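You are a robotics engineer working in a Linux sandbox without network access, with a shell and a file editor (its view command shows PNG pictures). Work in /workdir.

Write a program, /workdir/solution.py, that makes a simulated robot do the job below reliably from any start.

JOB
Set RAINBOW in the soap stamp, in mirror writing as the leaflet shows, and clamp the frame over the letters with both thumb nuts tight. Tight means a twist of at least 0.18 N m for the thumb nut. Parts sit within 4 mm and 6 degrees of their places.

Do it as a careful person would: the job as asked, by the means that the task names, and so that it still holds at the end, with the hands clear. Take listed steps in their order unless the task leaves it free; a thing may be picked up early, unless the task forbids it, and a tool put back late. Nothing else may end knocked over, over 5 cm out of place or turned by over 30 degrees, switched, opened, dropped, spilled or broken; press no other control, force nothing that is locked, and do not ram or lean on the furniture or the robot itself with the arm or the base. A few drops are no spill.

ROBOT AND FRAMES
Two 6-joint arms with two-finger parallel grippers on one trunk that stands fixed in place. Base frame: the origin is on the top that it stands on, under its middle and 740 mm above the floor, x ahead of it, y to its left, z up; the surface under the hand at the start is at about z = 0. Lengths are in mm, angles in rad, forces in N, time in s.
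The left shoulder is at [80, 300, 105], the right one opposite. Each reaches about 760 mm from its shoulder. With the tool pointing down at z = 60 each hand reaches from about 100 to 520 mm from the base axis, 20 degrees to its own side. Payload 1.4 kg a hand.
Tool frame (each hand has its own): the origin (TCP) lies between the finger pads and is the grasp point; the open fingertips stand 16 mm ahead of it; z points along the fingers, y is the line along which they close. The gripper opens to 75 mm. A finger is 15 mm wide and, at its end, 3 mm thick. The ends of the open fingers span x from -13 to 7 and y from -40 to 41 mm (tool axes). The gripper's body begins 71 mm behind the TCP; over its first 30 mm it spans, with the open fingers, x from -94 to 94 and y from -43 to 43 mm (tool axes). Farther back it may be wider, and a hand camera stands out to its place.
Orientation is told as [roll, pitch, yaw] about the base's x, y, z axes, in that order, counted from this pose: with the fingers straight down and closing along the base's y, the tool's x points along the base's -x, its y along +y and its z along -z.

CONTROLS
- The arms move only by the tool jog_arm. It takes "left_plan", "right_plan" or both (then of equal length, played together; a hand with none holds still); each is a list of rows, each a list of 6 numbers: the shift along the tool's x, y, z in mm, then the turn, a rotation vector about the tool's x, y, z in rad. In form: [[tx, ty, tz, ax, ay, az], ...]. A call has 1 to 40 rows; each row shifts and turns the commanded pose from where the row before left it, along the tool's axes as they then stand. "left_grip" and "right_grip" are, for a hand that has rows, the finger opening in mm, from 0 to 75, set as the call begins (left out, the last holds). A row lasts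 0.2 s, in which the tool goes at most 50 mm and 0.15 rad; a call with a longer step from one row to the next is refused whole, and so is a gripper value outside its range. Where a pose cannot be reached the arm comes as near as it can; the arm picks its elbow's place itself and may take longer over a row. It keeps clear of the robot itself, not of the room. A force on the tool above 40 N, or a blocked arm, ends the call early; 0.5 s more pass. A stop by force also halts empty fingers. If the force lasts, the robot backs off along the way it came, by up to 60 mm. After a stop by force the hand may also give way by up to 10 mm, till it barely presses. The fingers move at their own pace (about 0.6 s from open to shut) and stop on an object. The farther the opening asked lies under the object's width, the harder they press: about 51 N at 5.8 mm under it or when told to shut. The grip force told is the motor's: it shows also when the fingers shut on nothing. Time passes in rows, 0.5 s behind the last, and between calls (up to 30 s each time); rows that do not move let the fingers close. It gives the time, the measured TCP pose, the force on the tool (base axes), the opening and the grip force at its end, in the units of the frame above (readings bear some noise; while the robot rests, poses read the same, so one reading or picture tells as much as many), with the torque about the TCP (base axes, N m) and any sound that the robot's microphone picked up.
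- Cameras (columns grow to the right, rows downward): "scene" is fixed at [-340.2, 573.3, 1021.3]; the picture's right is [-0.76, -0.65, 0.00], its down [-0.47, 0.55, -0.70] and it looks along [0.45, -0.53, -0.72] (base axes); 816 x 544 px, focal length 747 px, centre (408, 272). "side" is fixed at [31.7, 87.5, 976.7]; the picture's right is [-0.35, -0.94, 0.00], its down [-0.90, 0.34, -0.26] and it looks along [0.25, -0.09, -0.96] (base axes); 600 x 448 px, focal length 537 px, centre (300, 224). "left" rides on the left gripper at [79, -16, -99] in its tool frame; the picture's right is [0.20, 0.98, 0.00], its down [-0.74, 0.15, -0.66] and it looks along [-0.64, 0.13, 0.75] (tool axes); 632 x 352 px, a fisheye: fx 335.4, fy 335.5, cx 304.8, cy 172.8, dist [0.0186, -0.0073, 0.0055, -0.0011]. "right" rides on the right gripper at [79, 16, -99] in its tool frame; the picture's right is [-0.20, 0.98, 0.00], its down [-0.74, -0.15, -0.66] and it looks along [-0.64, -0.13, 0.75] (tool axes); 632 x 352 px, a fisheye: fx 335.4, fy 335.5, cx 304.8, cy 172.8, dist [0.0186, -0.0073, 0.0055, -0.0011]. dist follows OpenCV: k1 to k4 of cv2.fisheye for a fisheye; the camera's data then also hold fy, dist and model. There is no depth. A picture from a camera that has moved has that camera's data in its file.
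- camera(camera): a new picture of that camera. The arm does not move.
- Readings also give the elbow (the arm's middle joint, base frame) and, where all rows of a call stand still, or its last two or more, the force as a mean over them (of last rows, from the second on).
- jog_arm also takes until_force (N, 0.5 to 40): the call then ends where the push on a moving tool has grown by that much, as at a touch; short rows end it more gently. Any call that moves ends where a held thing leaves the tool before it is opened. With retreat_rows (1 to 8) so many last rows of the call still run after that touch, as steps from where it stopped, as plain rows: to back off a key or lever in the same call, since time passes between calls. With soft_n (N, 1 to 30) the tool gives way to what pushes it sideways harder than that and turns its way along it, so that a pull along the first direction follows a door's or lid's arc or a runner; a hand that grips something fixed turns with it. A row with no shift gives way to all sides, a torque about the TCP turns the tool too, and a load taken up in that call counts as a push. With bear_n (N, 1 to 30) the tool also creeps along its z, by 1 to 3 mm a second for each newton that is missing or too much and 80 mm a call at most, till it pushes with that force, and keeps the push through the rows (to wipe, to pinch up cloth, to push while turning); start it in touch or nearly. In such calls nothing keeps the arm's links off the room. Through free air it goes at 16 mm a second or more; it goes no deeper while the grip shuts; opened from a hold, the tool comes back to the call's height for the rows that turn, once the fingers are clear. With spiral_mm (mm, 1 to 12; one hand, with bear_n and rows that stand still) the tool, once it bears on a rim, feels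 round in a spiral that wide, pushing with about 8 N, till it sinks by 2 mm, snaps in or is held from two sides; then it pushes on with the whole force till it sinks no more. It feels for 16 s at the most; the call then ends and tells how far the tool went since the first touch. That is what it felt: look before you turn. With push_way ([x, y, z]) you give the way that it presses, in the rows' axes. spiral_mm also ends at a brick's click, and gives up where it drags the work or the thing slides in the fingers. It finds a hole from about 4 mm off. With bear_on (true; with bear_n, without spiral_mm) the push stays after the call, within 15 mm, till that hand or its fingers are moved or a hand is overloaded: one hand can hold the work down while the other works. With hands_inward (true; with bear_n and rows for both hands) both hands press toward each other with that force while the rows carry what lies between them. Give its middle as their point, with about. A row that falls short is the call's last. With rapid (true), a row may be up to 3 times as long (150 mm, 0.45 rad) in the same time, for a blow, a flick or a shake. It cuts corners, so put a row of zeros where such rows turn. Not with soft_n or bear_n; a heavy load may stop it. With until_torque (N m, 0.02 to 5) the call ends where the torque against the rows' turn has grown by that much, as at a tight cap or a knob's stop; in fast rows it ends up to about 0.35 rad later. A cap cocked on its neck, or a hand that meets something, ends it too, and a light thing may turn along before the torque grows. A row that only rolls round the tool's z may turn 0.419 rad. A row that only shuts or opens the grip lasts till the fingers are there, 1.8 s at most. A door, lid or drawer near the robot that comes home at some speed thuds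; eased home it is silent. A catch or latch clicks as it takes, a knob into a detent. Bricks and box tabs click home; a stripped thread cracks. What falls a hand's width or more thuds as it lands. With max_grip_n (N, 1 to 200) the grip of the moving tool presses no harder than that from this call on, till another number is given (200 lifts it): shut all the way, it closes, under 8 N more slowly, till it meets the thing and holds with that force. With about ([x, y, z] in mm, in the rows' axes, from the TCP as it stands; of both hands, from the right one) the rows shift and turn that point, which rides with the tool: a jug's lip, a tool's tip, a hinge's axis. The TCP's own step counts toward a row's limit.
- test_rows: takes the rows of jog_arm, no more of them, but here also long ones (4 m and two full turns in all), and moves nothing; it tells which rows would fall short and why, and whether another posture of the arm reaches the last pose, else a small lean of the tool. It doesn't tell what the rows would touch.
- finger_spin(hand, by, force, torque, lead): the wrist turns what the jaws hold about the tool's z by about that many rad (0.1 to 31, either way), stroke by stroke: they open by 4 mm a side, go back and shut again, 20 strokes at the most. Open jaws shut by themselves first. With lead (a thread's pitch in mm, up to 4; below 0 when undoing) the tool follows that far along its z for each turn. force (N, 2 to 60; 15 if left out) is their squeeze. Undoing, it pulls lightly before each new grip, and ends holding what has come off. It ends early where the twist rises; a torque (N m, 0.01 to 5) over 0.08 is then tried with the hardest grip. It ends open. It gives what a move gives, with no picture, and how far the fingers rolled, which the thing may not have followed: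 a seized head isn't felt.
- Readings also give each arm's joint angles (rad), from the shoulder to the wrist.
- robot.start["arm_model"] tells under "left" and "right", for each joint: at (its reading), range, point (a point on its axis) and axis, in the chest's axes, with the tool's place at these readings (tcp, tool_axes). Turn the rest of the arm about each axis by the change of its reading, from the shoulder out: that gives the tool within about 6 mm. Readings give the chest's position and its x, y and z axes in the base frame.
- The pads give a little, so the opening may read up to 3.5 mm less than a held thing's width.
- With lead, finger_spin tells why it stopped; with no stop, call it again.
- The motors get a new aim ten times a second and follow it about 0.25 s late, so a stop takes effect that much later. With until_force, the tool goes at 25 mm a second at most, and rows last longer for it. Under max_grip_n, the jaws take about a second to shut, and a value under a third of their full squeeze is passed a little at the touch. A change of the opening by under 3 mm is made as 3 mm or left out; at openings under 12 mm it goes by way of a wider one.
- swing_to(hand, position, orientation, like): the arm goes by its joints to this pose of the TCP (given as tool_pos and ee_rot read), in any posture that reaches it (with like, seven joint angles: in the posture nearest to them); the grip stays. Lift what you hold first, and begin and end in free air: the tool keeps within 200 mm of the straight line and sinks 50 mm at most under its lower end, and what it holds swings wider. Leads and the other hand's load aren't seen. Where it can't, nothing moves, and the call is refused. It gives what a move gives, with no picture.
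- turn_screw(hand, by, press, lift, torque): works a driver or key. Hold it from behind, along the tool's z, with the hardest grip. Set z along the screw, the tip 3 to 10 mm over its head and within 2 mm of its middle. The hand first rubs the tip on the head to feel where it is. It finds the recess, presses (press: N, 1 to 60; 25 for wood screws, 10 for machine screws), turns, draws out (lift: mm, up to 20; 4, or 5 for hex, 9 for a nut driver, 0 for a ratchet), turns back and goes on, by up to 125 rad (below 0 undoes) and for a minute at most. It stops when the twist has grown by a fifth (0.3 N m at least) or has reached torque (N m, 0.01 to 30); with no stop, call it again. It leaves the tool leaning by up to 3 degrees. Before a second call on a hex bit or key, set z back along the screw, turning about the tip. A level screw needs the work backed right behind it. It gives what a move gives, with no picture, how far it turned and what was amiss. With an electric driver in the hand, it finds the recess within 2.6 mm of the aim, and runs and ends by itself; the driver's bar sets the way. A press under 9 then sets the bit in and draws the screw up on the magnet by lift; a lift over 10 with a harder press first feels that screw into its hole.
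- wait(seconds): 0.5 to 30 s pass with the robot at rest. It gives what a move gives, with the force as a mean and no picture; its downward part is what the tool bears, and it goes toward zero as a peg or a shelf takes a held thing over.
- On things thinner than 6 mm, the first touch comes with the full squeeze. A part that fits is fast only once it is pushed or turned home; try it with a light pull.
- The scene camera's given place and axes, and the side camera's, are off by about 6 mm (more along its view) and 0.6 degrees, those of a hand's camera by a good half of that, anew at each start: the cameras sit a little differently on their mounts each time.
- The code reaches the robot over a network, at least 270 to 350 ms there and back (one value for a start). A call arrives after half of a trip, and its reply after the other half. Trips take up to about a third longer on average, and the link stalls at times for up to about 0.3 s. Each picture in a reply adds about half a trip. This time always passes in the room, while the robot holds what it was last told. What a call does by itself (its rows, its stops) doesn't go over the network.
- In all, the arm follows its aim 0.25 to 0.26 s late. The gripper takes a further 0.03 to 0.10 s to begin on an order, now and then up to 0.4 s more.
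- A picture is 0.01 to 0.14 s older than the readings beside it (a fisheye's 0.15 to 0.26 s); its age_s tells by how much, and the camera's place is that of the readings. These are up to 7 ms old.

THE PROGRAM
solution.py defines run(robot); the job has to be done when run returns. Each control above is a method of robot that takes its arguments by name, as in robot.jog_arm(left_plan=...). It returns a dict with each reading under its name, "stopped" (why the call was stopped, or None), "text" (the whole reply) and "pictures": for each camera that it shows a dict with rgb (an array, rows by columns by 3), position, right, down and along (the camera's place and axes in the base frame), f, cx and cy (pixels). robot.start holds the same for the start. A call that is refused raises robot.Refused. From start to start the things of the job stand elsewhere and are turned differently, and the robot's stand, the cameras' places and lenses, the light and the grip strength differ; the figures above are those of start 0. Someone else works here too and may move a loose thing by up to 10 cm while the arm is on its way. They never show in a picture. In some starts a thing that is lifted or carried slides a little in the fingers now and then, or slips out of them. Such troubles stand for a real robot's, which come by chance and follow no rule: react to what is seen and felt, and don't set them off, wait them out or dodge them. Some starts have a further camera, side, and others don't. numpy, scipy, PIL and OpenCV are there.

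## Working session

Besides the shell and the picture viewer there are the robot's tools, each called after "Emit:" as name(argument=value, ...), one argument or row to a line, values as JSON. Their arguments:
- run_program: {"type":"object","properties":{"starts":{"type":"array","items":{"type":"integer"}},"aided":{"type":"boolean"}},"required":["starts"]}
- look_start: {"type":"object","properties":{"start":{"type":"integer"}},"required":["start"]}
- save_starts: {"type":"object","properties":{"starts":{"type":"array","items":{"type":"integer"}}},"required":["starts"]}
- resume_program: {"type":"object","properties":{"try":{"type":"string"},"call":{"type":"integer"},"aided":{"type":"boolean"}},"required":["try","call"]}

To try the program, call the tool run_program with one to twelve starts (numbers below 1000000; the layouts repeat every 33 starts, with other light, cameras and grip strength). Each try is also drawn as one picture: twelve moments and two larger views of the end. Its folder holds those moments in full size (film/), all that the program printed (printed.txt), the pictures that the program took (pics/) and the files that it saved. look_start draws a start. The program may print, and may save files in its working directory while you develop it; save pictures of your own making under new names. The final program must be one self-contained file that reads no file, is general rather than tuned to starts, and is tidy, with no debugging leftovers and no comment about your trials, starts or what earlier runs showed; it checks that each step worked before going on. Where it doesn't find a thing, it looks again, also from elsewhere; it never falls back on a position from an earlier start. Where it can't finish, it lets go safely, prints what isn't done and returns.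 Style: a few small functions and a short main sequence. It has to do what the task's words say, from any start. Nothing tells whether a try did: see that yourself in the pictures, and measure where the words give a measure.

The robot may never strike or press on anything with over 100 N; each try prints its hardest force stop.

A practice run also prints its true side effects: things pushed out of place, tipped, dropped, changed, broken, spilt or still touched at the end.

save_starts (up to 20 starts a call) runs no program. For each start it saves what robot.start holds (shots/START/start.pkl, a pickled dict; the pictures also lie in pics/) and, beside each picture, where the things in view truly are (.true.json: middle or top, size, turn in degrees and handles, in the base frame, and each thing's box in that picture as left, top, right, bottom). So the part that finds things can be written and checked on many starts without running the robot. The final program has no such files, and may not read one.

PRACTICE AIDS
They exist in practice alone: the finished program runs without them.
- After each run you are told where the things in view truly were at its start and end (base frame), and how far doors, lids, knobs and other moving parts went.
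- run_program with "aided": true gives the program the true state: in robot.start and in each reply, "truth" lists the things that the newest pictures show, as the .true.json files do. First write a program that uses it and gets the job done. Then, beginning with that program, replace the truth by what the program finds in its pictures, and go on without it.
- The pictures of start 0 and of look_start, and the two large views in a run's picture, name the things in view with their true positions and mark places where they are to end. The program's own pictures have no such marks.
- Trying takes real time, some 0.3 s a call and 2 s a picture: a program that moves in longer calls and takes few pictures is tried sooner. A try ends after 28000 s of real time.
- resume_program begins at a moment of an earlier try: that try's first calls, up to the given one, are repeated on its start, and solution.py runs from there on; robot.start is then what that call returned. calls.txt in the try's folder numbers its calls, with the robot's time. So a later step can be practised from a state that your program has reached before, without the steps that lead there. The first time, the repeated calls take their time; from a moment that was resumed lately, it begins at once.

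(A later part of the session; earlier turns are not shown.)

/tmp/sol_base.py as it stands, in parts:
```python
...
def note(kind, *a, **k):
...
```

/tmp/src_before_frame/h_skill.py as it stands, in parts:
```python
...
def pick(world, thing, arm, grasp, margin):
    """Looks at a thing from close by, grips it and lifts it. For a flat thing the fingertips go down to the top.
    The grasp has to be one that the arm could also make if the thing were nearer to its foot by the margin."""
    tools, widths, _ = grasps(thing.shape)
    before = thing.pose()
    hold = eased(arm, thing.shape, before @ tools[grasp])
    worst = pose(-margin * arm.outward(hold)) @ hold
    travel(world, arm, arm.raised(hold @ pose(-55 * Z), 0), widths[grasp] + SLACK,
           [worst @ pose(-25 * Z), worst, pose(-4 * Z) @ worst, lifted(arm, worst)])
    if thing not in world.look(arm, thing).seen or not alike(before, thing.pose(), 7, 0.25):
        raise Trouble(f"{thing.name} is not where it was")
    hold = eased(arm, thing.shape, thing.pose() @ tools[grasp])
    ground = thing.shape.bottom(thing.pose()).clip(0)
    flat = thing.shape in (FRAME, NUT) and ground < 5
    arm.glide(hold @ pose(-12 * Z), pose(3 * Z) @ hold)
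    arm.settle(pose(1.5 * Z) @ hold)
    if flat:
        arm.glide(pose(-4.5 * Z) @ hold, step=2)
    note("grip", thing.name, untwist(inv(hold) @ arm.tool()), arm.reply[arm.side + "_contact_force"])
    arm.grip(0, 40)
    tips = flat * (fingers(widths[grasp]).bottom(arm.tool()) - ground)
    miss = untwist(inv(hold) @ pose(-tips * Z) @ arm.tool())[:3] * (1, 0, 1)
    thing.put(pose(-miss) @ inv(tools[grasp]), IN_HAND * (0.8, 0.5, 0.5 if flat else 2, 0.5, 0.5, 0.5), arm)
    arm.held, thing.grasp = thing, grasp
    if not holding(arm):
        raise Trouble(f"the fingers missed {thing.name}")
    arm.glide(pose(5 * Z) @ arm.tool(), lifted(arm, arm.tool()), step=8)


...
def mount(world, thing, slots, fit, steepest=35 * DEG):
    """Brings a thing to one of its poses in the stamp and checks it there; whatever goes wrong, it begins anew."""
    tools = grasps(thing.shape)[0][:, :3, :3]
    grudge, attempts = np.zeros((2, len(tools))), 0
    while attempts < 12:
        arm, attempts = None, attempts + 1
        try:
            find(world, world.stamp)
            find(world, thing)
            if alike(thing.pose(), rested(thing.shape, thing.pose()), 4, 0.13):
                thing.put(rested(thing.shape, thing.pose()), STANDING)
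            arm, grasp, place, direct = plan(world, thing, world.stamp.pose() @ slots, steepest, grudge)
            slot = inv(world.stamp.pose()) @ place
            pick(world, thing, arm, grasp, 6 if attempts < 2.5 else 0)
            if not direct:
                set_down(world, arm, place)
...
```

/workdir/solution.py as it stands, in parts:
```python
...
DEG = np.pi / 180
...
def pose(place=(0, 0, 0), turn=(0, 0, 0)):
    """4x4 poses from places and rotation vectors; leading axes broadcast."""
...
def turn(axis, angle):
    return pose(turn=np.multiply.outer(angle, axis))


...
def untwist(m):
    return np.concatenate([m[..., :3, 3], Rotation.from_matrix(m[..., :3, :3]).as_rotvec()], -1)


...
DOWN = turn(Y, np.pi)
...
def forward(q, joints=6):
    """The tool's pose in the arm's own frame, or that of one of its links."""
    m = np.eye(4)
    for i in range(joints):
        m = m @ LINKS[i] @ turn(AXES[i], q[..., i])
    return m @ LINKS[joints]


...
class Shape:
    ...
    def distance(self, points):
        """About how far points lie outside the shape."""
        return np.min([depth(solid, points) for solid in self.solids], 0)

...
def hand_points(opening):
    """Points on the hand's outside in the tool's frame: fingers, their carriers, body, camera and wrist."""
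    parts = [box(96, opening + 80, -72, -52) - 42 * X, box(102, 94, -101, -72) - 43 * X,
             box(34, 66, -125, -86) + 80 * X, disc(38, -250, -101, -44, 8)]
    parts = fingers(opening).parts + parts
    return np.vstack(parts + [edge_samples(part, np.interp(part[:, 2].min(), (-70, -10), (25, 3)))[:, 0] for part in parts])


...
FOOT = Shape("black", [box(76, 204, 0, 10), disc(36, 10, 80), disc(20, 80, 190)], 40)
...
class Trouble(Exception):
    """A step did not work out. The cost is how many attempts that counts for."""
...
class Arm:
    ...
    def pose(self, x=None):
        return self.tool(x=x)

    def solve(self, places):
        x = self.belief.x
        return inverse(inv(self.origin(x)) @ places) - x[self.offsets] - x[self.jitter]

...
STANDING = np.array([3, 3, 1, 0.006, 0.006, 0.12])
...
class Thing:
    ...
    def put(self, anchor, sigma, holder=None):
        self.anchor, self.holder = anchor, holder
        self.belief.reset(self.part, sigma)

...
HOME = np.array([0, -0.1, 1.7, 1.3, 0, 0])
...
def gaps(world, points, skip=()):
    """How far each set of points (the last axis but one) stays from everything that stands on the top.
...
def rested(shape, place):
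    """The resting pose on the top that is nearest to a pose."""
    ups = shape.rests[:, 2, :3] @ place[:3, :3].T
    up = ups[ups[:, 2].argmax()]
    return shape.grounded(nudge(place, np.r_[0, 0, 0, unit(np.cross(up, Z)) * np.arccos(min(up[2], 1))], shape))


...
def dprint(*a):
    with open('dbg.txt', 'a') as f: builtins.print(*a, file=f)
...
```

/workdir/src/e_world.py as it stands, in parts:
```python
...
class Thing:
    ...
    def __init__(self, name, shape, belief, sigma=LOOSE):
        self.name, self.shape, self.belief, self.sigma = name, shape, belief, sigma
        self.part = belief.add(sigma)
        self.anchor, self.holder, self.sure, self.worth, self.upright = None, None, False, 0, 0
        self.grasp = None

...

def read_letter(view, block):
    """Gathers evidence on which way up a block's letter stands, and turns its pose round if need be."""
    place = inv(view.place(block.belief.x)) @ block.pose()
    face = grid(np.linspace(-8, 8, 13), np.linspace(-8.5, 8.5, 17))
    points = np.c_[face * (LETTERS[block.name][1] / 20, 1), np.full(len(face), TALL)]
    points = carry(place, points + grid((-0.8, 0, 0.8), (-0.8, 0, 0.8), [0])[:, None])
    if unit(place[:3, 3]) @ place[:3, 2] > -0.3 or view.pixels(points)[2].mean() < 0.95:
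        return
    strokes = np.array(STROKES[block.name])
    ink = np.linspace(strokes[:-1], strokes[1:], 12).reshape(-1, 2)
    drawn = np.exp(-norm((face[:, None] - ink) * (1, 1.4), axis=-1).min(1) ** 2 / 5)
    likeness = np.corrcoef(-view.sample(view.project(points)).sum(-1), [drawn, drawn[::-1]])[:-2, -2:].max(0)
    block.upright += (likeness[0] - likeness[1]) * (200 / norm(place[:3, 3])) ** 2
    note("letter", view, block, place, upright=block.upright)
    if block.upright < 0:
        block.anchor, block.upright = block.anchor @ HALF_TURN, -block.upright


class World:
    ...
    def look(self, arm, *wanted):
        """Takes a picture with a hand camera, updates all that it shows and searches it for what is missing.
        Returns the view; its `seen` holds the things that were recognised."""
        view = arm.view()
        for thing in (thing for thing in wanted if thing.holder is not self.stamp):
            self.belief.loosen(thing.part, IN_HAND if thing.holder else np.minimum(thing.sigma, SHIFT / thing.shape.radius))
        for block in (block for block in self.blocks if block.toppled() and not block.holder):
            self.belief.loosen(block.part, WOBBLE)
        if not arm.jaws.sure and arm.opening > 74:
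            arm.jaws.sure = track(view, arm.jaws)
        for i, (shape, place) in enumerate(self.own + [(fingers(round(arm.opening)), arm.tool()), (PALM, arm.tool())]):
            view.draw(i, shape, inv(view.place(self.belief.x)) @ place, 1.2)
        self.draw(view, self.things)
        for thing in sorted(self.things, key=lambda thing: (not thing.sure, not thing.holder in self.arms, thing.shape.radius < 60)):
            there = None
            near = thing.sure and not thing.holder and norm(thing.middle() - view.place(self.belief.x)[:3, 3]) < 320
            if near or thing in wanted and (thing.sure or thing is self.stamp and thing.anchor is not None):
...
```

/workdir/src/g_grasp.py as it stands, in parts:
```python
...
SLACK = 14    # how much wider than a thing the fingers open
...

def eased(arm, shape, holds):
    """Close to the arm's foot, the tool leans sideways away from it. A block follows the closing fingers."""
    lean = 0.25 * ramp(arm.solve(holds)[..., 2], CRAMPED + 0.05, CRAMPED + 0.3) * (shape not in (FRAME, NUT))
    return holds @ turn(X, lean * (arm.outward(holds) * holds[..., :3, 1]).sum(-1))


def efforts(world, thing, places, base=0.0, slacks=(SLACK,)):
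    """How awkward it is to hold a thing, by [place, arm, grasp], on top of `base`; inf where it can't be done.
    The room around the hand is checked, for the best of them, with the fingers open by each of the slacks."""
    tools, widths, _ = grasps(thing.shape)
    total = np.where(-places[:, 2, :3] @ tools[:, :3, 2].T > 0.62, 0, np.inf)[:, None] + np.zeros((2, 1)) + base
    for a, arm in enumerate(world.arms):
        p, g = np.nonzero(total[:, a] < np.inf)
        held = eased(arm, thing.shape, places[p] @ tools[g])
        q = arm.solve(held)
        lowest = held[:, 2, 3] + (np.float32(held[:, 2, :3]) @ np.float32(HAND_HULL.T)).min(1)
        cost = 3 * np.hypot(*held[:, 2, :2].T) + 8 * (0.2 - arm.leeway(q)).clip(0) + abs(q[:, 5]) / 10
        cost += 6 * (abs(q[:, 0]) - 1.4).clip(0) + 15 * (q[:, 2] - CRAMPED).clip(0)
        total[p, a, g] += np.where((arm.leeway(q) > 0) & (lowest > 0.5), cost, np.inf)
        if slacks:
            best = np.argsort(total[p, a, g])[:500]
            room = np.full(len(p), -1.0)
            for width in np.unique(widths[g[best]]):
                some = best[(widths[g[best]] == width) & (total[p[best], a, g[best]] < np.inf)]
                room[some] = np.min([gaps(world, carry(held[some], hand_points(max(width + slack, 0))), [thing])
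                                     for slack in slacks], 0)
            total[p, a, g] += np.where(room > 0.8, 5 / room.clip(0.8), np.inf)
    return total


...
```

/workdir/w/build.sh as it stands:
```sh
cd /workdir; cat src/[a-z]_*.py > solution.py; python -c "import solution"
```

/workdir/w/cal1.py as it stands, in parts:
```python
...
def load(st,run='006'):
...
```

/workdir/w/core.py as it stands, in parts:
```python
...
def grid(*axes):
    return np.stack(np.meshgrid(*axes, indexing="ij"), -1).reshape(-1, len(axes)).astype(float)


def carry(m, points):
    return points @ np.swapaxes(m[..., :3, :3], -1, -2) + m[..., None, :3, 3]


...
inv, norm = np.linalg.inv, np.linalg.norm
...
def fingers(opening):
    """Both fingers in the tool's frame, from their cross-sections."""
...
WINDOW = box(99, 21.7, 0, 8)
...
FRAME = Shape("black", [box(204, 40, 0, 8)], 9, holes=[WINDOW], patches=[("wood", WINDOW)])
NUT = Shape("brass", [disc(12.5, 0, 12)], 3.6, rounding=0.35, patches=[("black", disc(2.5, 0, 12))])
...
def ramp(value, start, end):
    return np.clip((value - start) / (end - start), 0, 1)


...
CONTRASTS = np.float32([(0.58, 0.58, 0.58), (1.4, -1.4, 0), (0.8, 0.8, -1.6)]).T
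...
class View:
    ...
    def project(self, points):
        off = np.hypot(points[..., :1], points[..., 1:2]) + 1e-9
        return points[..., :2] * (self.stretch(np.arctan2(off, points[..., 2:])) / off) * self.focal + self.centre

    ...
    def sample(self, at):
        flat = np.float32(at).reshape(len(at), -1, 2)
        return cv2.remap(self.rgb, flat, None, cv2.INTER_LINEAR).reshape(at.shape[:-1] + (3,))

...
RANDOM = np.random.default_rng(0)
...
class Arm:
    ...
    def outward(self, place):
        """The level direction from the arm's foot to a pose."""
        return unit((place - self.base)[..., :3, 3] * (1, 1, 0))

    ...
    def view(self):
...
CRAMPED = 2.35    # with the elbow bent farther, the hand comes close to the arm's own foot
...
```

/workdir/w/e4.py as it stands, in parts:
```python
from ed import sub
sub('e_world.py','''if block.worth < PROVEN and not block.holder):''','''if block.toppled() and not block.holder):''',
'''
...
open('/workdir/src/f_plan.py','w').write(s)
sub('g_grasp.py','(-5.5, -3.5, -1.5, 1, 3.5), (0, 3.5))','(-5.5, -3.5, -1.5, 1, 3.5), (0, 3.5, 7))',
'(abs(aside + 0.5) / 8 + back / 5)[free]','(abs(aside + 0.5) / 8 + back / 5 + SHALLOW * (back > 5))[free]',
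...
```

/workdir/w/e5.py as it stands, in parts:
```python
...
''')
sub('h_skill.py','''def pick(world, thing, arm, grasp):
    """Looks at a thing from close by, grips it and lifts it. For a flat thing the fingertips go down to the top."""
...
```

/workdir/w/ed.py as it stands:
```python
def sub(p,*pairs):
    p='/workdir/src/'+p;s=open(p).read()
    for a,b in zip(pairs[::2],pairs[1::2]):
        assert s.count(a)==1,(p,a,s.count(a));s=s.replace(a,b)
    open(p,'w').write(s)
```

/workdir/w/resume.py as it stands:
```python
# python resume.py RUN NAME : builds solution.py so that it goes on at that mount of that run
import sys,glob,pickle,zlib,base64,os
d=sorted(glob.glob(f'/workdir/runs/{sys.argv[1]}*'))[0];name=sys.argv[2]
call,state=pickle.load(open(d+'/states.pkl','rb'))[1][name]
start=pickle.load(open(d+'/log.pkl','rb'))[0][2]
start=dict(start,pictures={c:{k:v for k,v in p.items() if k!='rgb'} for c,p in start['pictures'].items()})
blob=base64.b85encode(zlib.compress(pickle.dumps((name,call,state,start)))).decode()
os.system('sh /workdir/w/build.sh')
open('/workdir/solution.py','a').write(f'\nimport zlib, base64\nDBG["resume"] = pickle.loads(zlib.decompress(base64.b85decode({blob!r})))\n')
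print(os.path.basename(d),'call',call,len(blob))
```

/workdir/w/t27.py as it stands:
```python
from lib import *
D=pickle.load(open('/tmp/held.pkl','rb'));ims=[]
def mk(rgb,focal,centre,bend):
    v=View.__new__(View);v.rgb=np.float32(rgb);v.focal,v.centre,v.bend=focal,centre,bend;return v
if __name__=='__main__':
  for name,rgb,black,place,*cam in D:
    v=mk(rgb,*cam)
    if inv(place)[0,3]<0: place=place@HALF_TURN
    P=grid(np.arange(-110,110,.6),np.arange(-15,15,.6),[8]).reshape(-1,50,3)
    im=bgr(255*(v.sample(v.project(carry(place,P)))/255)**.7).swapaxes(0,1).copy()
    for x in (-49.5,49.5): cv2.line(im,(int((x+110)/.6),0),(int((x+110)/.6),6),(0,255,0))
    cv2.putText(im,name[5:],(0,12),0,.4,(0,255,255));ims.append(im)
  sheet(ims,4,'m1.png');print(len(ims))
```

```bash
cd /workdir/w; export OMP_NUM_THREADS=1; cat > t28.py <<'E'
from t27 import *
for name,rgb,black,place,*cam in D:
    v=mk(rgb,*cam)
    toward=np.sign(inv(place)[0,3])
    s=np.arange(13,-14,-.5)
    P=carry(place,grid(toward*(49.5+s),np.arange(-7,7.1,.5),[8]))
    at=v.project(P).reshape(len(s),-1,2)
    ok=((at>1)&(at<(629,349))).all(-1).all(1)
    c=v.sample(at)[ok];s=s[ok]
    lev=ndimage.uniform_filter1d(c,5,1)@CONTRASTS
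    g=norm(lev[2:]-lev[:-2],axis=-1)/np.sqrt(lev[1:-1,:,0]+30)
    g=np.median(g,1);s=s[1:-1]
    i=np.argmax(g>0.8)
    j=i+np.argmax(g[i:i+4])
    print(name,'top',s[0],'noise %.2f'%g[:max(i-2,1)].max(),'edge',s[j],'%.1f'%g[j],'max %.1f'%g.max())
E
python t28.py
```

```text
start24#68 top 10.0 noise 0.31 edge 1.5 3.8 max 3.8
start24#69 top 8.5 noise 0.34 edge 0.0 4.9 max 9.2
start24#70 top 8.0 noise 0.34 edge 0.0 11.3 max 14.9
start27#60 top 6.0 noise 0.10 edge 0.0 3.6 max 3.6
start27#61 top 6.0 noise 0.12 edge -0.5 2.8 max 4.5
start27#62 top 6.0 noise 0.12 edge -1.0 10.3 max 10.3
start28#74 top 2.5 noise 0.16 edge 0.0 6.9 max 6.9
start28#75 top 2.5 noise 0.18 edge 0.0 6.8 max 9.7
start28#76 top 2.5 noise 0.14 edge 0.0 8.9 max 18.6
_start4#57 top 8.0 noise 0.35 edge 0.0 2.7 max 2.7
_start4#58 top 8.0 noise 0.37 edge -1.0 8.0 max 8.0
_start4#59 top 8.5 noise 0.37 edge 0.0 6.1 max 12.6
start12#60 top 7.5 noise 0.35 edge 0.0 4.6 max 4.6
start12#61 top 7.5 noise 0.30 edge 0.0 6.5 max 6.9
start12#62 top 8.0 noise 0.29 edge 0.0 14.1 max 17.6
start13#60 top 4.0 noise 0.24 edge 0.0 4.4 max 4.4
start13#61 top 4.0 noise 0.24 edge 0.0 4.6 max 6.6
start13#62 top 5.0 noise 0.22 edge 0.0 16.4 max 16.4
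start15#61 top 12.5 noise 0.15 edge 2.5 3.5 max 3.5
start15#62 top 11.5 noise 0.16 edge 1.5 5.5 max 5.6
start15#63 top 12.5 noise 0.13 edge 2.0 6.5 max 14.1
start17#69 top 10.5 noise 0.32 edge 0.0 3.7 max 3.7
start17#70 top 10.5 noise 0.36 edge 0.0 3.3 max 5.4
start17#71 top 11.5 noise 0.32 edge 1.0 10.1 max 14.0
_start6#54 top 10.5 noise 0.19 edge 0.5 4.8 max 4.8
_start6#55 top 10.0 noise 0.20 edge 0.0 3.9 max 6.0
_start6#56 top 11.5 noise 0.19 edge 0.5 11.9 max 17.0
_start8#54 top 4.5 noise 0.25 edge 0.0 5.7 max 5.7
_start8#55 top 4.5 noise 0.30 edge 0.0 8.4 max 11.5
_start8#56 top 4.5 noise 0.34 edge -0.5 11.1 max 17.8
start19#75 top 3.0 noise 0.15 edge 0.0 4.4 max 4.4
start19#76 top 3.0 noise 0.17 edge 0.0 4.4 max 7.1
start19#77 top 4.5 noise 0.20 edge 1.5 7.8 max 14.6
start20#57 top 11.0 noise 0.16 edge -7.5 6.3 max 6.3
start20#58 top 11.0 noise 0.16 edge -8.5 6.1 max 6.3
start20#59 top 12.0 noise 0.18 edge -6.5 8.1 max 16.8
start20#60 top 12.5 noise 0.25 edge -2.0 6.7 max 6.7
start20#61 top 12.5 noise 0.28 edge 0.0 4.4 max 8.7
start20#62 top 12.5 noise 0.25 edge 0.0 9.2 max 19.1
start20#65 top 12.5 noise 0.12 edge 8.5 4.5 max 4.5
start20#66 top 12.0 noise 0.15 edge 4.0 7.8 max 13.2
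start20#67 top 12.5 noise 0.13 edge 8.0 9.9 max 19.7
start20#68 top 8.0 noise 0.15 edge 1.0 4.6 max 4.6
start20#69 top 8.0 noise 0.13 edge 1.0 6.6 max 10.8
start20#70 top 9.0 noise 0.13 edge 2.0 9.2 max 20.0
start21#60 top 2.5 noise 0.09 edge 0.0 4.3 max 4.3
start21#61 top 2.0 noise 0.09 edge 0.0 5.8 max 5.8
start21#62 top 2.5 noise 0.06 edge 0.0 9.8 max 12.7
start22#60 top 6.0 noise 0.16 edge 0.0 3.5 max 3.5
start22#61 top 6.0 noise 0.14 edge 0.0 4.5 max 5.0
start22#62 top 6.5 noise 0.14 edge -0.5 10.8 max 13.7
start25#67 top 10.5 noise 0.14 edge 2.0 3.4 max 3.4
start25#68 top 9.5 noise 0.18 edge 0.5 6.8 max 6.8
start25#69 top 11.5 noise 0.14 edge 3.0 6.2 max 13.7
start26#63 top 10.0 noise 0.15 edge 1.5 6.8 max 6.8
start26#64 top 9.0 noise 0.15 edge 0.5 5.8 max 6.2
start26#65 top 9.0 noise 0.13 edge 0.0 12.6 max 16.4
start30#63 top 7.5 noise 0.19 edge 2.5 3.1 max 3.1
start30#64 top 7.0 noise 0.18 edge 1.5 6.4 max 7.1
start30#65 top 5.5 noise 0.16 edge 0.0 6.2 max 15.5
```

```bash
cd /workdir/runs/040_start23; grep -v "^trouble" dbg.txt | cut -c1-330 | head -70; cat ../../w/t24.py
```

```text
==== mount O at call 199
plan O right 793 direct cost=9.3 direct=9.3 least=2.2 tool=[[-0.0, 0.0, -1.0], [-1.5, 0.0, 31.0]]
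   c200 test_rows: None | 
   c201 test_rows: None | 
   c202 test_rows: None | 
   c203 test_rows: None | 
   c204 test_rows: None | 
   c205 test_rows: None | 
   c206 test_rows: None | 
   c207 test_rows: None | 
plan O right 470 [140. 105.   0.] cost=10.4 direct=10.8 least=2.2 tool=[[0.0, 0.0, -1.0], [0.0, 1.5, 34.5]]
   c208 test_rows: None | 
   c209 test_rows: None | 
   c210 test_rows: None | 
   c211 test_rows: None | 
   c212 test_rows: None | 
   c213 test_rows: None | 
plan O right 772 direct cost=10.8 direct=10.8 least=2.2 tool=[[-0.3, 0.0, -1.0], [-2.7, 0.0, 32.1]]
   c214 test_rows: None | 
   c215 test_rows: None | 
   c216 test_rows: None | 
   c217 test_rows: None | 
   c218 test_rows: None | 
   c219 test_rows: None | 
   c220 test_rows: None | 
   c221 test_rows: None | 
plan O right 1112 [140. 105.   0.] cost=11.0 direct=12.5 least=2.2 tool=[[-0.0, -0.0, -1.0], [-0.0, -1.5, 31.0]]
   c222 test_rows: None | 
   c223 test_rows: None | 
   c224 test_rows: None | 
   c225 test_rows: None | 
plan O right 455 [200. 135.   0.] cost=11.6 direct=12.5 least=2.2 tool=[[0.0, 0.3, -1.0], [-0.0, -2.0, 34.4]]
   c226 test_rows: None | 
   c227 test_rows: None | 
   c228 test_rows: None | 
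   c229 test_rows: None | 
   c230 test_rows: None | 
   c231 test_rows: None | 
   c232 test_rows: None | 
   c233 test_rows: None | 
plan O right 790 direct cost=12.5 direct=12.5 least=2.2 tool=[[-0.0, 0.0, -1.0], [-3.5, 0.0, 31.0]]
   c234 test_rows: None | 
   c235 test_rows: None | 
   c236 test_rows: None | 
   c237 test_rows: None | 
   c238 test_rows: None | 
   c239 test_rows: None | 
   c240 test_rows: None | 
   c241 test_rows: None | 
plan O right 473 [110. 135.   0.] cost=14.2 direct=14.3 least=2.2 tool=[[0.0, 0.0, -1.0], [-0.0, -1.0, 34.5]]
   c242 test_rows: None | 
   c243 test_rows: None | 
   c244 test_rows: None | 
   c245 test_rows: None | 
   c246 test_rows: None | 
   c247 test_rows: None | 
plan O right 1109 [140. 120.   0.] cost=14.2 direct=14.3 least=2.2 tool=[[-0.0, -0.0, -1.0], [-0.0, -3.5, 31.0]]
   c248 test_rows: None | 
   c249 test_rows: None | 
   c250 test_rows: None | 
   c251 test_rows: None | 
plan O right 773 direct cost=14.3 direct=14.3 least=2.2 tool=[[-0.3, 0.0, -1.0], [-1.8, 0.0, 35.5]]
   c252 test_rows: None | 
   c253 test_rows: None | 
   c254 test_rows: None | 
   c255 test_rows: None | 
   c256 test_rows: None | 
   c257 test_rows: None | 
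   c258 test_rows: None | 
   c259 test_rows: None | 
from lib import *
import core,fake
d=sorted(glob.glob(f'/workdir/runs/{sys.argv[1]}*'))[0];name=sys.argv[2]
exec(open('/workdir/src/z_debug.py').read().split('def get_state')[1].join(['def get_state','']).split('_look, _mount')[0])
call,state=pickle.load(open(d+'/states.pkl','rb'))[1][name]
class R: start=fake.fat(pickle.load(open(d+'/log.pkl','rb'))[0][2])
w=World(R);set_state(w,state);t=[t for t in w.things if t.name==name][0]
t.put(rested(t.shape,t.pose()),STANDING);print(t.pose())
tools,widths,costs=grasps(t.shape)
e0=efforts(w,t,t.pose()[None],costs+np.zeros((2,1)),())[0];e1=efforts(w,t,t.pose()[None],costs+np.zeros((2,1)))[0]
for a,arm in enumerate(w.arms):
    print(arm.side,np.isfinite(e0[a]).sum(),np.isfinite(e1[a]).sum())
    seen=set()
    for g in np.argsort(e0[a]):
        key=tuple(tools[g][:3,:3].round(2).ravel())
        if not np.isfinite(e0[a,g]) or key in seen: continue
        seen.add(key);h=t.pose()@tools[g];pts=carry(h,hand_points(widths[g]+SLACK));gp=gaps(w,pts[:,None],[t]);k=gp.argmin()
        print('  ',g,e0[a,g].round(1),e1[a,g].round(1),'dir',h[:3,2],'cam',h[:3,0],'q',arm.solve(h),'gap',gp.min().round(1),pts[k].round())
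```

```bash
cd /workdir/w; export OMP_NUM_THREADS=1; cat > t29.py <<'E'
from lib import *
d=sorted(glob.glob(f'/workdir/runs/{sys.argv[1]}*'))[0]
L=pickle.load(open(d+'/log.pkl','rb'))
for c in map(int,sys.argv[2:]):
    n,k,r=L[c];print(c,n,len(list(k.values())[0]),r['text'][:700] if isinstance(r,dict) else r)
E
python t29.py 040 200 201 208 214 222 226; python t24.py 039_start23 O | head -70; grep -c plan ../runs/040_start23/dbg.txt; grep plan ../runs/040_start23/dbg.txt | awk '{print $3,$4}' | tr '\n' ';'
```

```text
200 test_rows 33 right hand would fall short: row 30, 31, 32, 33 (row 30: the arm would meet the robot's body; short by 30.0 mm and 0.0 rad; no clear posture reaches the last pose from here; it does with the tool turned by [-0.105, 0.244, 0.017] rad about the base axes)
201 test_rows 38 right hand would fall short: row 35, 36, 37, 38 (row 35: the arm would meet the robot's body; short by 31.0 mm and 0.0 rad; no clear posture reaches the last pose from here; it does with the tool turned by [-0.105, 0.244, 0.017] rad about the base axes)
208 test_rows 38 right hand would fall short: row 33, 34, 35, 36, 37, 38 (row 33: the arm would meet the robot's body; short by 4.0 mm and 0.052 rad; no clear posture reaches the last pose from here; it does with the tool turned by [-0.105, 0.244, 0.0] rad about the base axes)
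214 test_rows 21 right hand would fall short: row 19, 20, 21 (row 19: the arm would meet the robot's body; short by 11.0 mm and 0.0 rad; no clear posture reaches the last pose from here)
222 test_rows 33 right hand would fall short: row 27, 28, 29, 30, 31, 32, 33 (row 27: the arm would meet the robot's body; short by 9.0 mm and 0.017 rad; no clear posture reaches the last pose from here)
226 test_rows 23 right hand would fall short: row 21, 22, 23 (row 21: the arm would meet the robot's body; short by 5.0 mm and 0.0 rad; no clear posture reaches the last pose from here)
[[  -0.91    0.42   -0.    146.51]
 [  -0.42   -0.91    0.   -315.39]
 [   0.      0.      1.      0.  ]
 [   0.      0.      0.      1.  ]]
right 263 70
   841 2.3 inf dir [-0.64 -0.29 -0.71] cam [-0.64 -0.29  0.71] q [ 0.22  0.32  2.31  1.23  0.14 -0.15] gap -8.0 [ 297. -298.   34.]
   823 2.6 inf dir [-0.45 -0.21 -0.87] cam [-0.79 -0.36  0.5 ] q [ 0.19  0.04  2.41  1.15  0.11 -0.21] gap -5.7 [ 279. -307.   44.]
   517 2.6 inf dir [-0.29  0.64 -0.71] cam [-0.29  0.64  0.71] q [-0.84  0.28  2.37  1.21 -0.21  0.22] gap -24.0 [ 214. -372.   27.]
   499 3.1 inf dir [-0.21  0.45 -0.87] cam [-0.36  0.79  0.5 ] q [-0.8  -0.01  2.46  1.14 -0.17  0.31] gap -18.7 [ 210. -371.   36.]
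   808 3.3 inf dir [-0.24 -0.11 -0.97] cam [-0.88 -0.4   0.26] q [ 0.13 -0.27  2.52  1.1   0.07 -0.28] gap -8.0 [  71. -313.  138.]
   484 3.5 inf dir [-0.11  0.24 -0.97] cam [-0.4   0.88  0.26] q [-0.71 -0.33  2.55  1.11 -0.11  0.43] gap 0.8 [ 207. -365.   56.]
   793 4.0 6.2 dir [ 0. -0. -1.] cam [-0.91 -0.42  0.  ] q [ 0.03 -0.6   2.61  1.09 -0.01 -0.4 ] gap -7.6 [  61. -318.  156.]
   469 4.0 inf dir [ 0. -0. -1.] cam [-0.42  0.91 -0.  ] q [-0.54 -0.64  2.62  1.11 -0.    0.61] gap 6.4 [ 194. -347.   61.]
   454 5.1 6.6 dir [ 0.11 -0.24 -0.97] cam [-0.4   0.88 -0.26] q [-0.18 -0.9   2.67  1.17  0.21  0.94] gap -6.3 [  89. -319.   80.]
   1112 5.3 6.5 dir [ 0. -0. -1.] cam [ 0.42 -0.91  0.  ] q [ 0.42 -0.92  2.69  1.32 -0.01 -1.58] gap -7.0 [  75. -289.   83.]
   778 5.5 6.4 dir [ 0.24  0.11 -0.97] cam [-0.88 -0.4  -0.26] q [-0.21 -0.93  2.68  1.13 -0.16 -0.62] gap -4.8 [  56. -320.   98.]
   1127 6.0 inf dir [ 0.11 -0.24 -0.97] cam [ 0.4  -0.88  0.26] q [ 1.03 -0.76  2.73  1.27  0.2  -0.95] gap -15.8 [  69. -276.   67.]
   150 6.2 inf dir [ 0. -0. -1.] cam [ 0.91  0.42 -0.  ] q [-0.78 -1.    2.7   1.39  0.    1.94] gap -18.7 [  56. -305.  132.]
   439 6.4 inf dir [ 0.21 -0.45 -0.87] cam [-0.36  0.79 -0.5 ] q [ 0.47 -0.9   2.7   1.33  0.51  1.62] gap -13.6 [  83. -306.   72.]
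   1142 6.6 inf dir [ 0.21 -0.45 -0.87] cam [ 0.36 -0.79  0.5 ] q [ 1.34 -0.41  2.74  1.18  0.29 -0.59] gap -20.8 [  73. -284.   58.]
   763 6.9 inf dir [ 0.45  0.21 -0.87] cam [-0.79 -0.36 -0.5 ] q [-0.84 -1.09  2.72  1.28 -0.5  -1.22] gap -14.1 [  71. -298.  114.]
   168 7.6 inf dir [ 0.24  0.11 -0.97] cam [0.88 0.4  0.26] q [-1.63 -0.94  2.76  1.38 -0.23  1.08] gap -28.4 [  69. -310.   56.]
   180 10.8 inf dir [ 0.45  0.21 -0.87] cam [0.79 0.36 0.5 ] q [-2.1  -0.55  2.8   1.27 -0.29  0.55] gap -32.4 [  52. -296.   48.]
   203 16.7 inf dir [ 0.64  0.29 -0.71] cam [0.64 0.29 0.71] q [-2.27 -0.14  2.77  1.18 -0.31  0.33] gap -33.5 [  61. -292.   50.]
left 15 0
   424 2.5 inf dir [ 0.29 -0.64 -0.71] cam [-0.29  0.64 -0.71] q [-1.45  0.97  0.93  0.54 -0.22 -0.16] gap -22.9 [  78. -295.   62.]
61
right 793;right 470;right 772;right 1112;right 455;right 790;right 473;right 1109;right 773;right 458;right 796;right 467;right 775;right 1115;right 452;right 435;right 794;right 464;right 1106;right 778;right 454;right 438;right 799;right 476;right 1113;right 776;right 451;right 797;right 441;right 1110;right 781;right 448;right 470;right 793;right 435;right 1116;right 461;right 779;right 473;right 800;right 1107;right 438;right 457;right 782;right 467;right 790;right 1118;right 449;right 772;right 464;right 441;right 796;right 1119;right 460;right 476;right 784;right 435;right 791;right 1112;right 785;right 455;
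```

View /workdir/runs/040_start23/film.png

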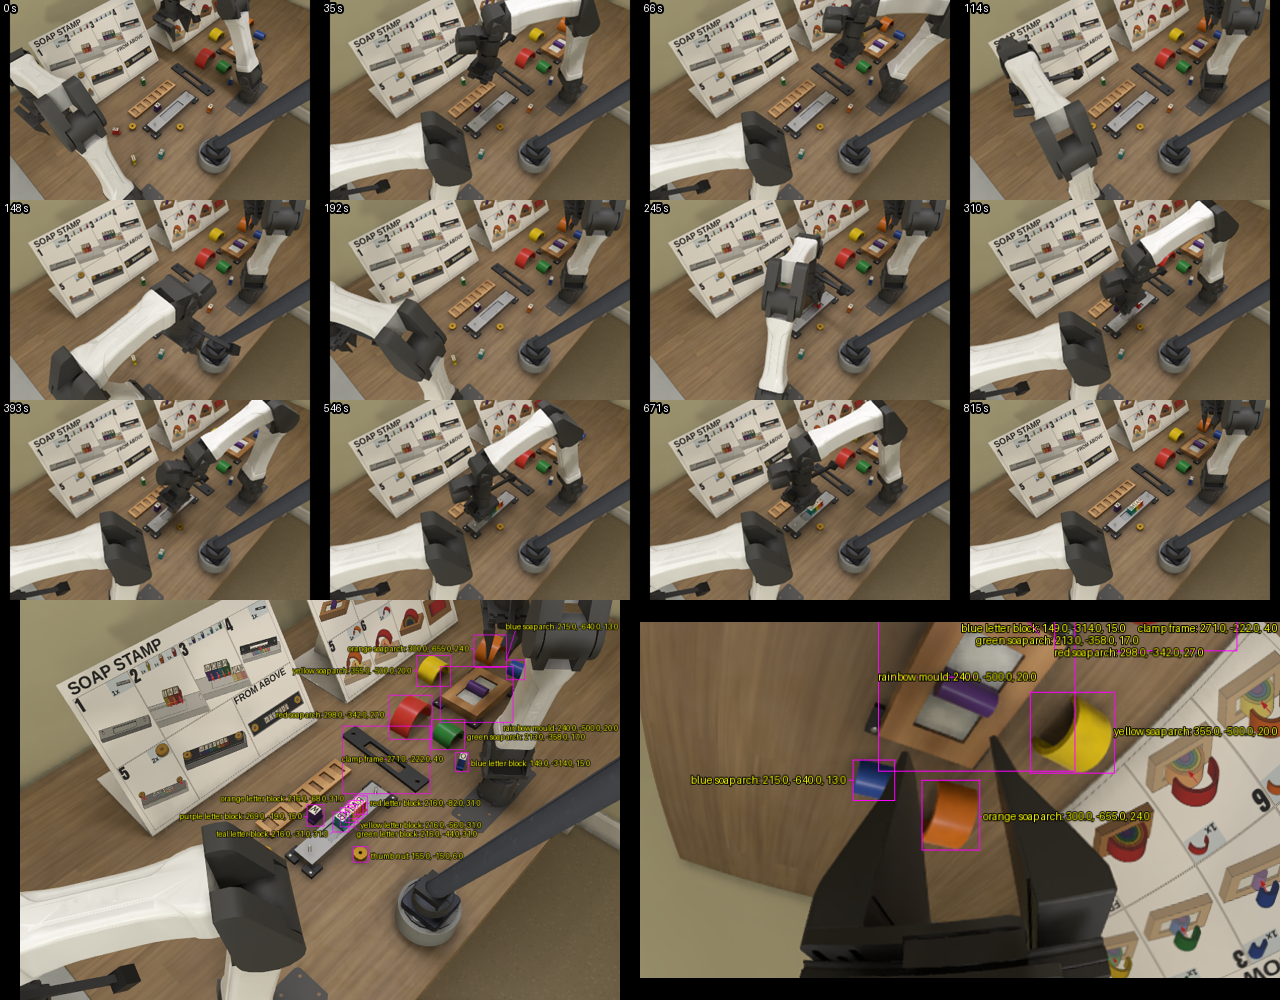

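```bash
cd /workdir/w; export OMP_NUM_THREADS=1; python resume.py 039_start23 O; cat >> ../solution.py <<'E'
def _mount(w, thing, *a, **k):
    arm = w.arms[0]; thing.put(rested(thing.shape, thing.pose()), STANDING); out = []
    for yaw0 in (180, 90):
      for dyaw in (-20, 0, 20):
        for lean in (-15, 0, 15):
            line = ''
            for pitch in (-7, 0, 7, 15, 22, 30, 37):
                h = thing.pose() @ pose(Z * 21, Z * (yaw0 + dyaw) * DEG) @ turn(Y, pitch * DEG) @ DOWN @ pose((-1.5, 0, -10)) @ turn(X, lean * DEG)
                q = arm.solve(h)
                rows = untwist(inv(forward(arm.aim)) @ forward(np.array([HOME, arm.solve(h @ pose(-55 * Z)), q])))
                pl = forward(np.array([arm.aim, HOME, arm.solve(h @ pose(-55 * Z)), q]))
                rows = untwist(inv(pl[:-1]) @ pl[1:]).round(4).tolist()
                try: t = w.robot.r.test_rows(right_plan=rows)['text']
                except Exception as e: t = 'short ' + str(e)
                pts = carry(h, hand_points(34)); own = w.own
                g_all = gaps(w, pts[None], [thing])[0]; w.own = []; g_cl = gaps(w, pts[None], [thing])[0]; w.own = own
                foot = FOOT.distance(carry(inv(own[1][1]), pts)).min()
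                line += f"{'--' if 'short' in t else 'OK'} {foot:4.0f} {g_cl:4.0f} {q[2]:.2f} | "
            dprint(yaw0, f'{dyaw:3d} {lean:3d}', line)
    raise Trouble('probe')
E
```

```text
039_start23 call 199 235659
```

Emit:
resume_program(
  try="039_start23",
  call=199,
  aided=true,
)

```text
start 23: the program ran to its end; ended at 607 s after 129 calls; force stops 0; side effects: none; picture: runs/041_start23/film.png
truly, at the start (base frame, mm): red letter block middle [301.0, 153.0, 15.0], turned -53.0 degrees; orange letter block middle [126.0, -148.0, 15.0], turned 11.0 degrees; yellow letter block middle [179.0, 184.0, 15.0], turned 64.0 degrees; green letter block middle [400.0, -73.0, 15.0], turned -118.0 degrees; teal letter block middle [129.0, 107.0, 15.0], turned -160.0 degrees; blue letter block middle [149.0, -314.0, 15.0], turned -159.0 degrees; purple letter block middle [269.0, -19.0, 15.0], turned 3.0 degrees; clamp frame middle [271.0, -222.0, 4.0], turned -4.0 degrees; thumb nut middle [277.0, 99.0, 6.0], turned -10.0 degrees; thumb nut middle [155.0, -15.0, 6.0], turned 62.0 degrees; red soap arch middle [298.0, -342.0, 27.0], turned -86.0 degrees; green soap arch middle [213.0, -358.0, 17.0], turned -94.0 degrees; yellow soap arch middle [355.0, -500.0, 20.0], turned -93.0 degrees; rainbow leaflet middle [529.0, -500.0, 133.0], turned -90.0 degrees; rainbow mould middle [240.0, -500.0, 20.0], turned -90.0 degrees; letter rack middle [315.0, -40.0, 6.0], turned -90.0 degrees
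truly, at the end (base frame, mm): red letter block middle [216.0, -82.0, 31.0], turned -90.0 degrees; orange letter block middle [216.0, -68.0, 31.0], turned -90.0 degrees; yellow letter block middle [216.0, -56.0, 31.0], turned 90.0 degrees; green letter block middle [216.0, -44.0, 31.0], turned -90.0 degrees; teal letter block middle [216.0, -31.0, 31.0], turned -90.0 degrees; blue letter block middle [149.0, -314.0, 15.0], turned -159.0 degrees; purple letter block middle [269.0, -19.0, 15.0], turned 3.0 degrees; clamp frame middle [271.0, -222.0, 4.0], turned -4.0 degrees; thumb nut middle [277.0, 99.0, 6.0], turned -10.0 degrees; thumb nut middle [155.0, -15.0, 6.0], turned 62.0 degrees; rainbow mould middle [240.0, -500.0, 20.0], turned -90.0 degrees; green soap arch middle [213.0, -358.0, 17.0], turned -94.0 degrees; red soap arch middle [298.0, -342.0, 27.0], turned -86.0 degrees; yellow soap arch middle [355.0, -500.0, 20.0], turned -93.0 degrees; blue soap arch middle [215.0, -640.0, 13.0], turned -85.0 degrees; orange soap arch middle [300.0, -655.0, 24.0], turned -87.0 degrees
Not done: probe
cpu 1 MB 93
```

```bash
cd /workdir/runs; cat 041*/dbg.txt | cut -c1-200
```

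```text
==== mount O at call 199
180 -20 -15 --   -6    4 2.60 | --   -5   -3 2.56 | --   -7   -4 2.52 | --    3  -10 2.46 | --   17  -18 2.42 | --   35  -22 2.36 | OK   41  -22 2.31 | 
180 -20   0 --  -11    8 2.64 | --   -9    4 2.60 | --  -16   -4 2.55 | --   -2   -8 2.49 | --   13  -12 2.44 | --   30  -12 2.38 | --   41  -12 2.33 | 
180 -20  15 --   -9    8 2.65 | --   -9    4 2.61 | --  -18   -3 2.56 | --   -3   -0 2.51 | --   11   -4 2.46 | --   29   -4 2.40 | --   39   -4 2.35 | 
180   0 -15 --   20    4 2.58 | --   21    4 2.55 | --   21    4 2.51 | --   21   -4 2.46 | --   26   -4 2.42 | --   37  -11 2.37 | OK   37  -17 2.32 | 
180   0   0 --   -3    9 2.64 | --   -2   12 2.61 | --   -2   12 2.57 | --   -2   12 2.52 | --    6    4 2.47 | --   21   -6 2.41 | --   35   -8 2.37 | 
180   0  15 --  -15   16 2.68 | --  -12   14 2.65 | --  -14   14 2.61 | --  -15   14 2.56 | --   -4    8 2.51 | --   12    4 2.45 | --   27   -4 2.41 | 
180  20 -15 --   15   11 2.57 | --   20   11 2.54 | OK   28    7 2.52 | OK   31    4 2.48 | OK   31    4 2.44 | OK   31   -0 2.40 | OK   31   -5 2.36 | 
180  20   0 --    6   22 2.65 | --   13   20 2.62 | --   19   20 2.59 | --   18   16 2.55 | --   19   12 2.51 | --   22   10 2.47 | --   31    9 2.42 | 
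180  20  15 --    4   23 2.71 | --   -7   23 2.69 | --  -11   23 2.66 | --  -10   23 2.62 | --   -9   22 2.58 | --    1    8 2.53 | --   11   -1 2.48 | 
90 -20 -15 --  -14   20 2.73 | --  -11   16 2.71 | --   -7   16 2.70 | --   -1   11 2.67 | --    2    1 2.64 | --    1   -8 2.60 | --    6   -8 2.56 | 
90 -20   0 --    2   12 2.65 | --    3    8 2.64 | --    3    8 2.62 | --    8    4 2.59 | --   14    1 2.56 | OK   21   -7 2.53 | OK   15   -4 2.49 | 
90 -20  15 --   15    6 2.56 | --   16    4 2.55 | --   16   -4 2.53 | OK   22  -10 2.51 | OK   26  -12 2.48 | OK   26  -16 2.44 | OK   25  -17 2.41 | 
90   0 -15 --    3   12 2.71 | --   -6    8 2.68 | --  -11    8 2.65 | --  -10   -0 2.61 | --   -9   -8 2.57 | OK    1  -11 2.52 | --   11  -13 2.47 | 
90   0   0 --    5    4 2.65 | --   12    4 2.62 | --   19    0 2.59 | OK   19   -4 2.55 | OK   19   -8 2.51 | OK   22  -19 2.46 | OK   28  -23 2.41 | 
90   0  15 --   15   -4 2.57 | --   20   -4 2.54 | OK   27   -9 2.51 | OK   27  -10 2.47 | OK   27  -18 2.44 | OK   27  -23 2.39 | OK   27  -23 2.35 | 
90  20 -15 --  -16   13 2.68 | --  -12    9 2.64 | --  -14    4 2.60 | --  -16   -4 2.55 | --   -4   -8 2.50 | --   12  -14 2.45 | OK   27  -21 2.40 | 
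90  20   0 --   -2   11 2.64 | --   -1    6 2.61 | OK   -1    0 2.56 | OK   -1   -8 2.51 | OK    6  -11 2.46 | OK   21  -19 2.41 | OK   31  -20 2.36 | 
90  20  15 --   21    8 2.58 | OK   22    4 2.55 | OK   22   -4 2.51 | OK   22   -6 2.46 | OK   26  -12 2.42 | OK   31  -16 2.36 | OK   31  -16 2.32 | 
```

```bash
cd /workdir/w; export OMP_NUM_THREADS=1; cp -r ../src src_old5; cat ed.py; cat > e6.py <<'E'
from ed import sub
sub('g_grasp.py','''def eased(arm, shape, holds):
    """Close to the arm's foot, the tool leans sideways away from it. A block follows the closing fingers."""
    lean = 0.25 * ramp(arm.solve(holds)[..., 2], CRAMPED + 0.05, CRAMPED + 0.3) * (shape not in (FRAME, NUT))
    return holds @ turn(X, lean * (arm.outward(holds) * holds[..., :3, 1]).sum(-1))
''','''def eased(arm, thing, holds):
    """Where need be, the tool stands askew to a block by the arm's foot, and leans away from the foot.
    The block follows the closing fingers."""
    if thing.askew is None or thing.shape in (FRAME, NUT):
        return holds
    cramped, at = ramp(arm.solve(holds)[..., 2], CRAMPED - 0.05, CRAMPED + 0.1), holds[..., :3, 3]
    holds = pose(at, np.multiply.outer(cramped * thing.askew, Z)) @ pose(-at) @ holds
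    return holds @ turn(X, 0.3 * cramped * (arm.outward(holds) * holds[..., :3, 1]).sum(-1))
''','eased(arm, thing.shape, places','eased(arm, thing, places')
sub('h_skill.py','eased(arm, thing.shape, before','eased(arm, thing, before','eased(arm, thing.shape, thing.pose()','eased(arm, thing, thing.pose()',
'widths[grasp] + SLACK,\n','widths[grasp] + SLACK + 15 * abs(thing.askew or 0),\n',
'''        arm, attempts = None, attempts + 1
''','''        arm, attempts = None, attempts + 1
        thing.askew = RANDOM.choice((-0.35, 0, 0.35)) if attempts > 2.1 else None
''')
sub('e_world.py','self.grasp = None','self.grasp = self.askew = None',
'''def read_letter(''','''def follow_slide(view, frame):
    """The held frame may slide along its length. Moves it to where its plain top is seen to end at the window."""
    place = inv(view.place(frame.belief.x)) @ frame.pose()
    end = np.sign(inv(place)[0, 3])
    slides = end * np.arange(13, -14, -0.5)
    at = view.project(carry(place, grid(end * WINDOW[-1, 0] + slides, np.arange(-7, 7, 0.5), [8]))).reshape(len(slides), -1, 2)
    shown = (abs(at - view.centre) < view.centre - 2).all((1, 2))
    level = ndimage.uniform_filter1d(view.sample(at), 5, 1) @ CONTRASTS
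    step = np.median(norm(level[2:] - level[:-2], axis=-1) / np.sqrt(level[1:-1, :, 0] + 30), 1) * shown[:-2]
    if step.max() > 1:
        first = (step > 1).argmax()
        note("slide", slides[first + 1 + step[first:first + 4].argmax()])
        frame.anchor = frame.anchor @ pose(slides[first + 1 + step[first:first + 4].argmax()] * X)


def read_letter(''',
'''        if not arm.jaws.sure and arm.opening > 74:''','''        if arm.held is self.frame:
            follow_slide(view, self.frame)
        if not arm.jaws.sure and arm.opening > 74:''')
E
python e6.py; python - <<'E'
import pickle
D=pickle.load(open('/tmp/held.pkl','rb'))
print({(tuple(d[4].round()),tuple(d[5].round())) for d in D})
E
cat t25.py
```

```text
def sub(p,*pairs):
    p='/workdir/src/'+p;s=open(p).read()
    for a,b in zip(pairs[::2],pairs[1::2]):
        assert s.count(a)==1,(p,a,s.count(a));s=s.replace(a,b)
    open(p,'w').write(s)
{((np.float64(335.0), np.float64(336.0)), (np.float64(305.0), np.float64(173.0)))}
# replay looks at the held frame with wrong priors along its length
from lib import *
import core,fake
core.note=lambda *a,**k:None
exec(open('/workdir/src/z_debug.py').read().split('def get_state')[1].join(['def get_state','']).split('_look, _mount')[0])
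def one(d):
    S,M=pickle.load(open(d+'/states.pkl','rb'));L=pickle.load(open(d+'/log.pkl','rb'));out=[]
    class R:
        start=fake.fat(L[0][2])
        def camera(camera): return R.cur
    w=World(R)
    for n,c,side,wanted,st in S:
        if wanted[:1]==['frame'] and st['things'][1]['holder']==side:
            row=[]
            for off in (0,-7,7):
                set_state(w,st);arm=w.arms[side=='left'];R.cur=fake.fat(L[c+1][2]);f=w.frame
                f.anchor=pose(off*X)@f.anchor;seen=w.look(arm,f,w.stamp).seen
                m=untwist(f.local()@grasps(FRAME)[0][f.grasp]);row.append(f"{m[0]:5.1f}{' ' if f in seen else '!'}")
            tr=[t['centre'] for t in R.cur['truth'] if 'frame' in t['name']]
            out.append(f"#{n} "+''.join(row)+f"({(f.middle()-tr[0])[1]:.0f})")
    print(d[-11:],' | '.join(out),flush=True)
from multiprocessing import Pool
Pool(2,maxtasksperchild=1).map(one,sorted(glob.glob('/workdir/runs/03[689]*')),1)
```

```bash
cd /workdir/w; export OMP_NUM_THREADS=1; cat > t30.py <<'E'
from t27 import *
out=[]
for name,rgb,black,place,*cam in D:
    v=mk(rgb,*cam)
    toward=np.sign(inv(place)[0,3])
    s=np.arange(13,-14,-.5)
    P=carry(place,grid(toward*(49.5+s),np.arange(-7,7.1,.5),[8]))
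    at=v.project(P).reshape(len(s),-1,2)
    ok=((at>1)&(at<(629,349))).all(-1).all(1)
    at=at[ok].round().astype(int);b=np.float32(black)[at[...,1],at[...,0]].mean(1)
    c=v.sample(at).sum(-1);sd=c.std(1)/c.mean(1)
    out.append(f"{name[5:]} {b[:3].mean():.2f} {b[-8:].mean():.2f} sd {sd[:3].mean():.2f} {sd[-8:].mean():.2f}")
for i in range(0,60,4): print(' | '.join(out[i:i+4]))
E
python t30.py
```

```text
24#68 1.00 0.01 sd 0.04 0.24 | 24#69 0.99 0.08 sd 0.04 0.31 | 24#70 0.99 0.00 sd 0.04 0.11 | 27#60 1.00 0.01 sd 0.01 0.20
27#61 0.98 0.27 sd 0.02 0.34 | 27#62 1.00 0.00 sd 0.01 0.08 | 28#74 0.99 0.15 sd 0.04 0.27 | 28#75 0.92 0.38 sd 0.04 0.51
28#76 1.00 0.34 sd 0.02 0.44 | t4#57 0.74 0.00 sd 0.04 0.22 | t4#58 0.93 0.01 sd 0.04 0.24 | t4#59 0.99 0.11 sd 0.04 0.24
12#60 0.99 0.00 sd 0.03 0.20 | 12#61 0.99 0.19 sd 0.04 0.34 | 12#62 1.00 0.00 sd 0.04 0.12 | 13#60 0.87 0.07 sd 0.03 0.26
13#61 0.69 0.18 sd 0.03 0.30 | 13#62 1.00 0.01 sd 0.03 0.09 | 15#61 0.99 0.00 sd 0.02 0.23 | 15#62 1.00 0.20 sd 0.01 0.39
15#63 1.00 0.01 sd 0.02 0.11 | 17#69 0.96 0.03 sd 0.03 0.26 | 17#70 0.99 0.41 sd 0.04 0.61 | 17#71 1.00 0.03 sd 0.04 0.16
t6#54 0.95 0.05 sd 0.02 0.23 | t6#55 0.89 0.30 sd 0.02 0.38 | t6#56 1.00 0.02 sd 0.02 0.11 | t8#54 0.91 0.01 sd 0.04 0.23
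t8#55 0.80 0.05 sd 0.03 0.29 | t8#56 0.99 0.08 sd 0.03 0.20 | 19#75 0.97 0.08 sd 0.03 0.25 | 19#76 0.94 0.32 sd 0.03 0.37
19#77 1.00 0.32 sd 0.03 0.42 | 20#57 0.85 0.16 sd 0.01 0.33 | 20#58 0.94 0.35 sd 0.01 0.45 | 20#59 1.00 0.12 sd 0.03 0.24
20#60 1.00 0.02 sd 0.01 0.23 | 20#61 0.99 0.23 sd 0.02 0.43 | 20#62 1.00 0.35 sd 0.02 0.43 | 20#65 0.64 0.07 sd 0.02 0.26
20#66 0.64 0.05 sd 0.02 0.37 | 20#67 1.00 0.07 sd 0.02 0.22 | 20#68 0.63 0.16 sd 0.02 0.36 | 20#69 0.58 0.17 sd 0.02 0.38
20#70 1.00 0.08 sd 0.03 0.21 | 21#60 0.97 0.09 sd 0.01 0.27 | 21#61 0.78 0.17 sd 0.01 0.31 | 21#62 1.00 0.00 sd 0.01 0.10
22#60 0.95 0.01 sd 0.01 0.21 | 22#61 0.81 0.20 sd 0.01 0.28 | 22#62 1.00 0.09 sd 0.02 0.17 | 25#67 0.97 0.01 sd 0.01 0.23
25#68 0.98 0.19 sd 0.01 0.32 | 25#69 1.00 0.01 sd 0.02 0.10 | 26#63 0.98 0.02 sd 0.01 0.24 | 26#64 1.00 0.25 sd 0.02 0.41
26#65 1.00 0.00 sd 0.02 0.10 | 30#63 0.83 0.01 sd 0.01 0.23 | 30#64 0.70 0.01 sd 0.02 0.23 | 30#65 1.00 0.28 sd 0.01 0.38
```

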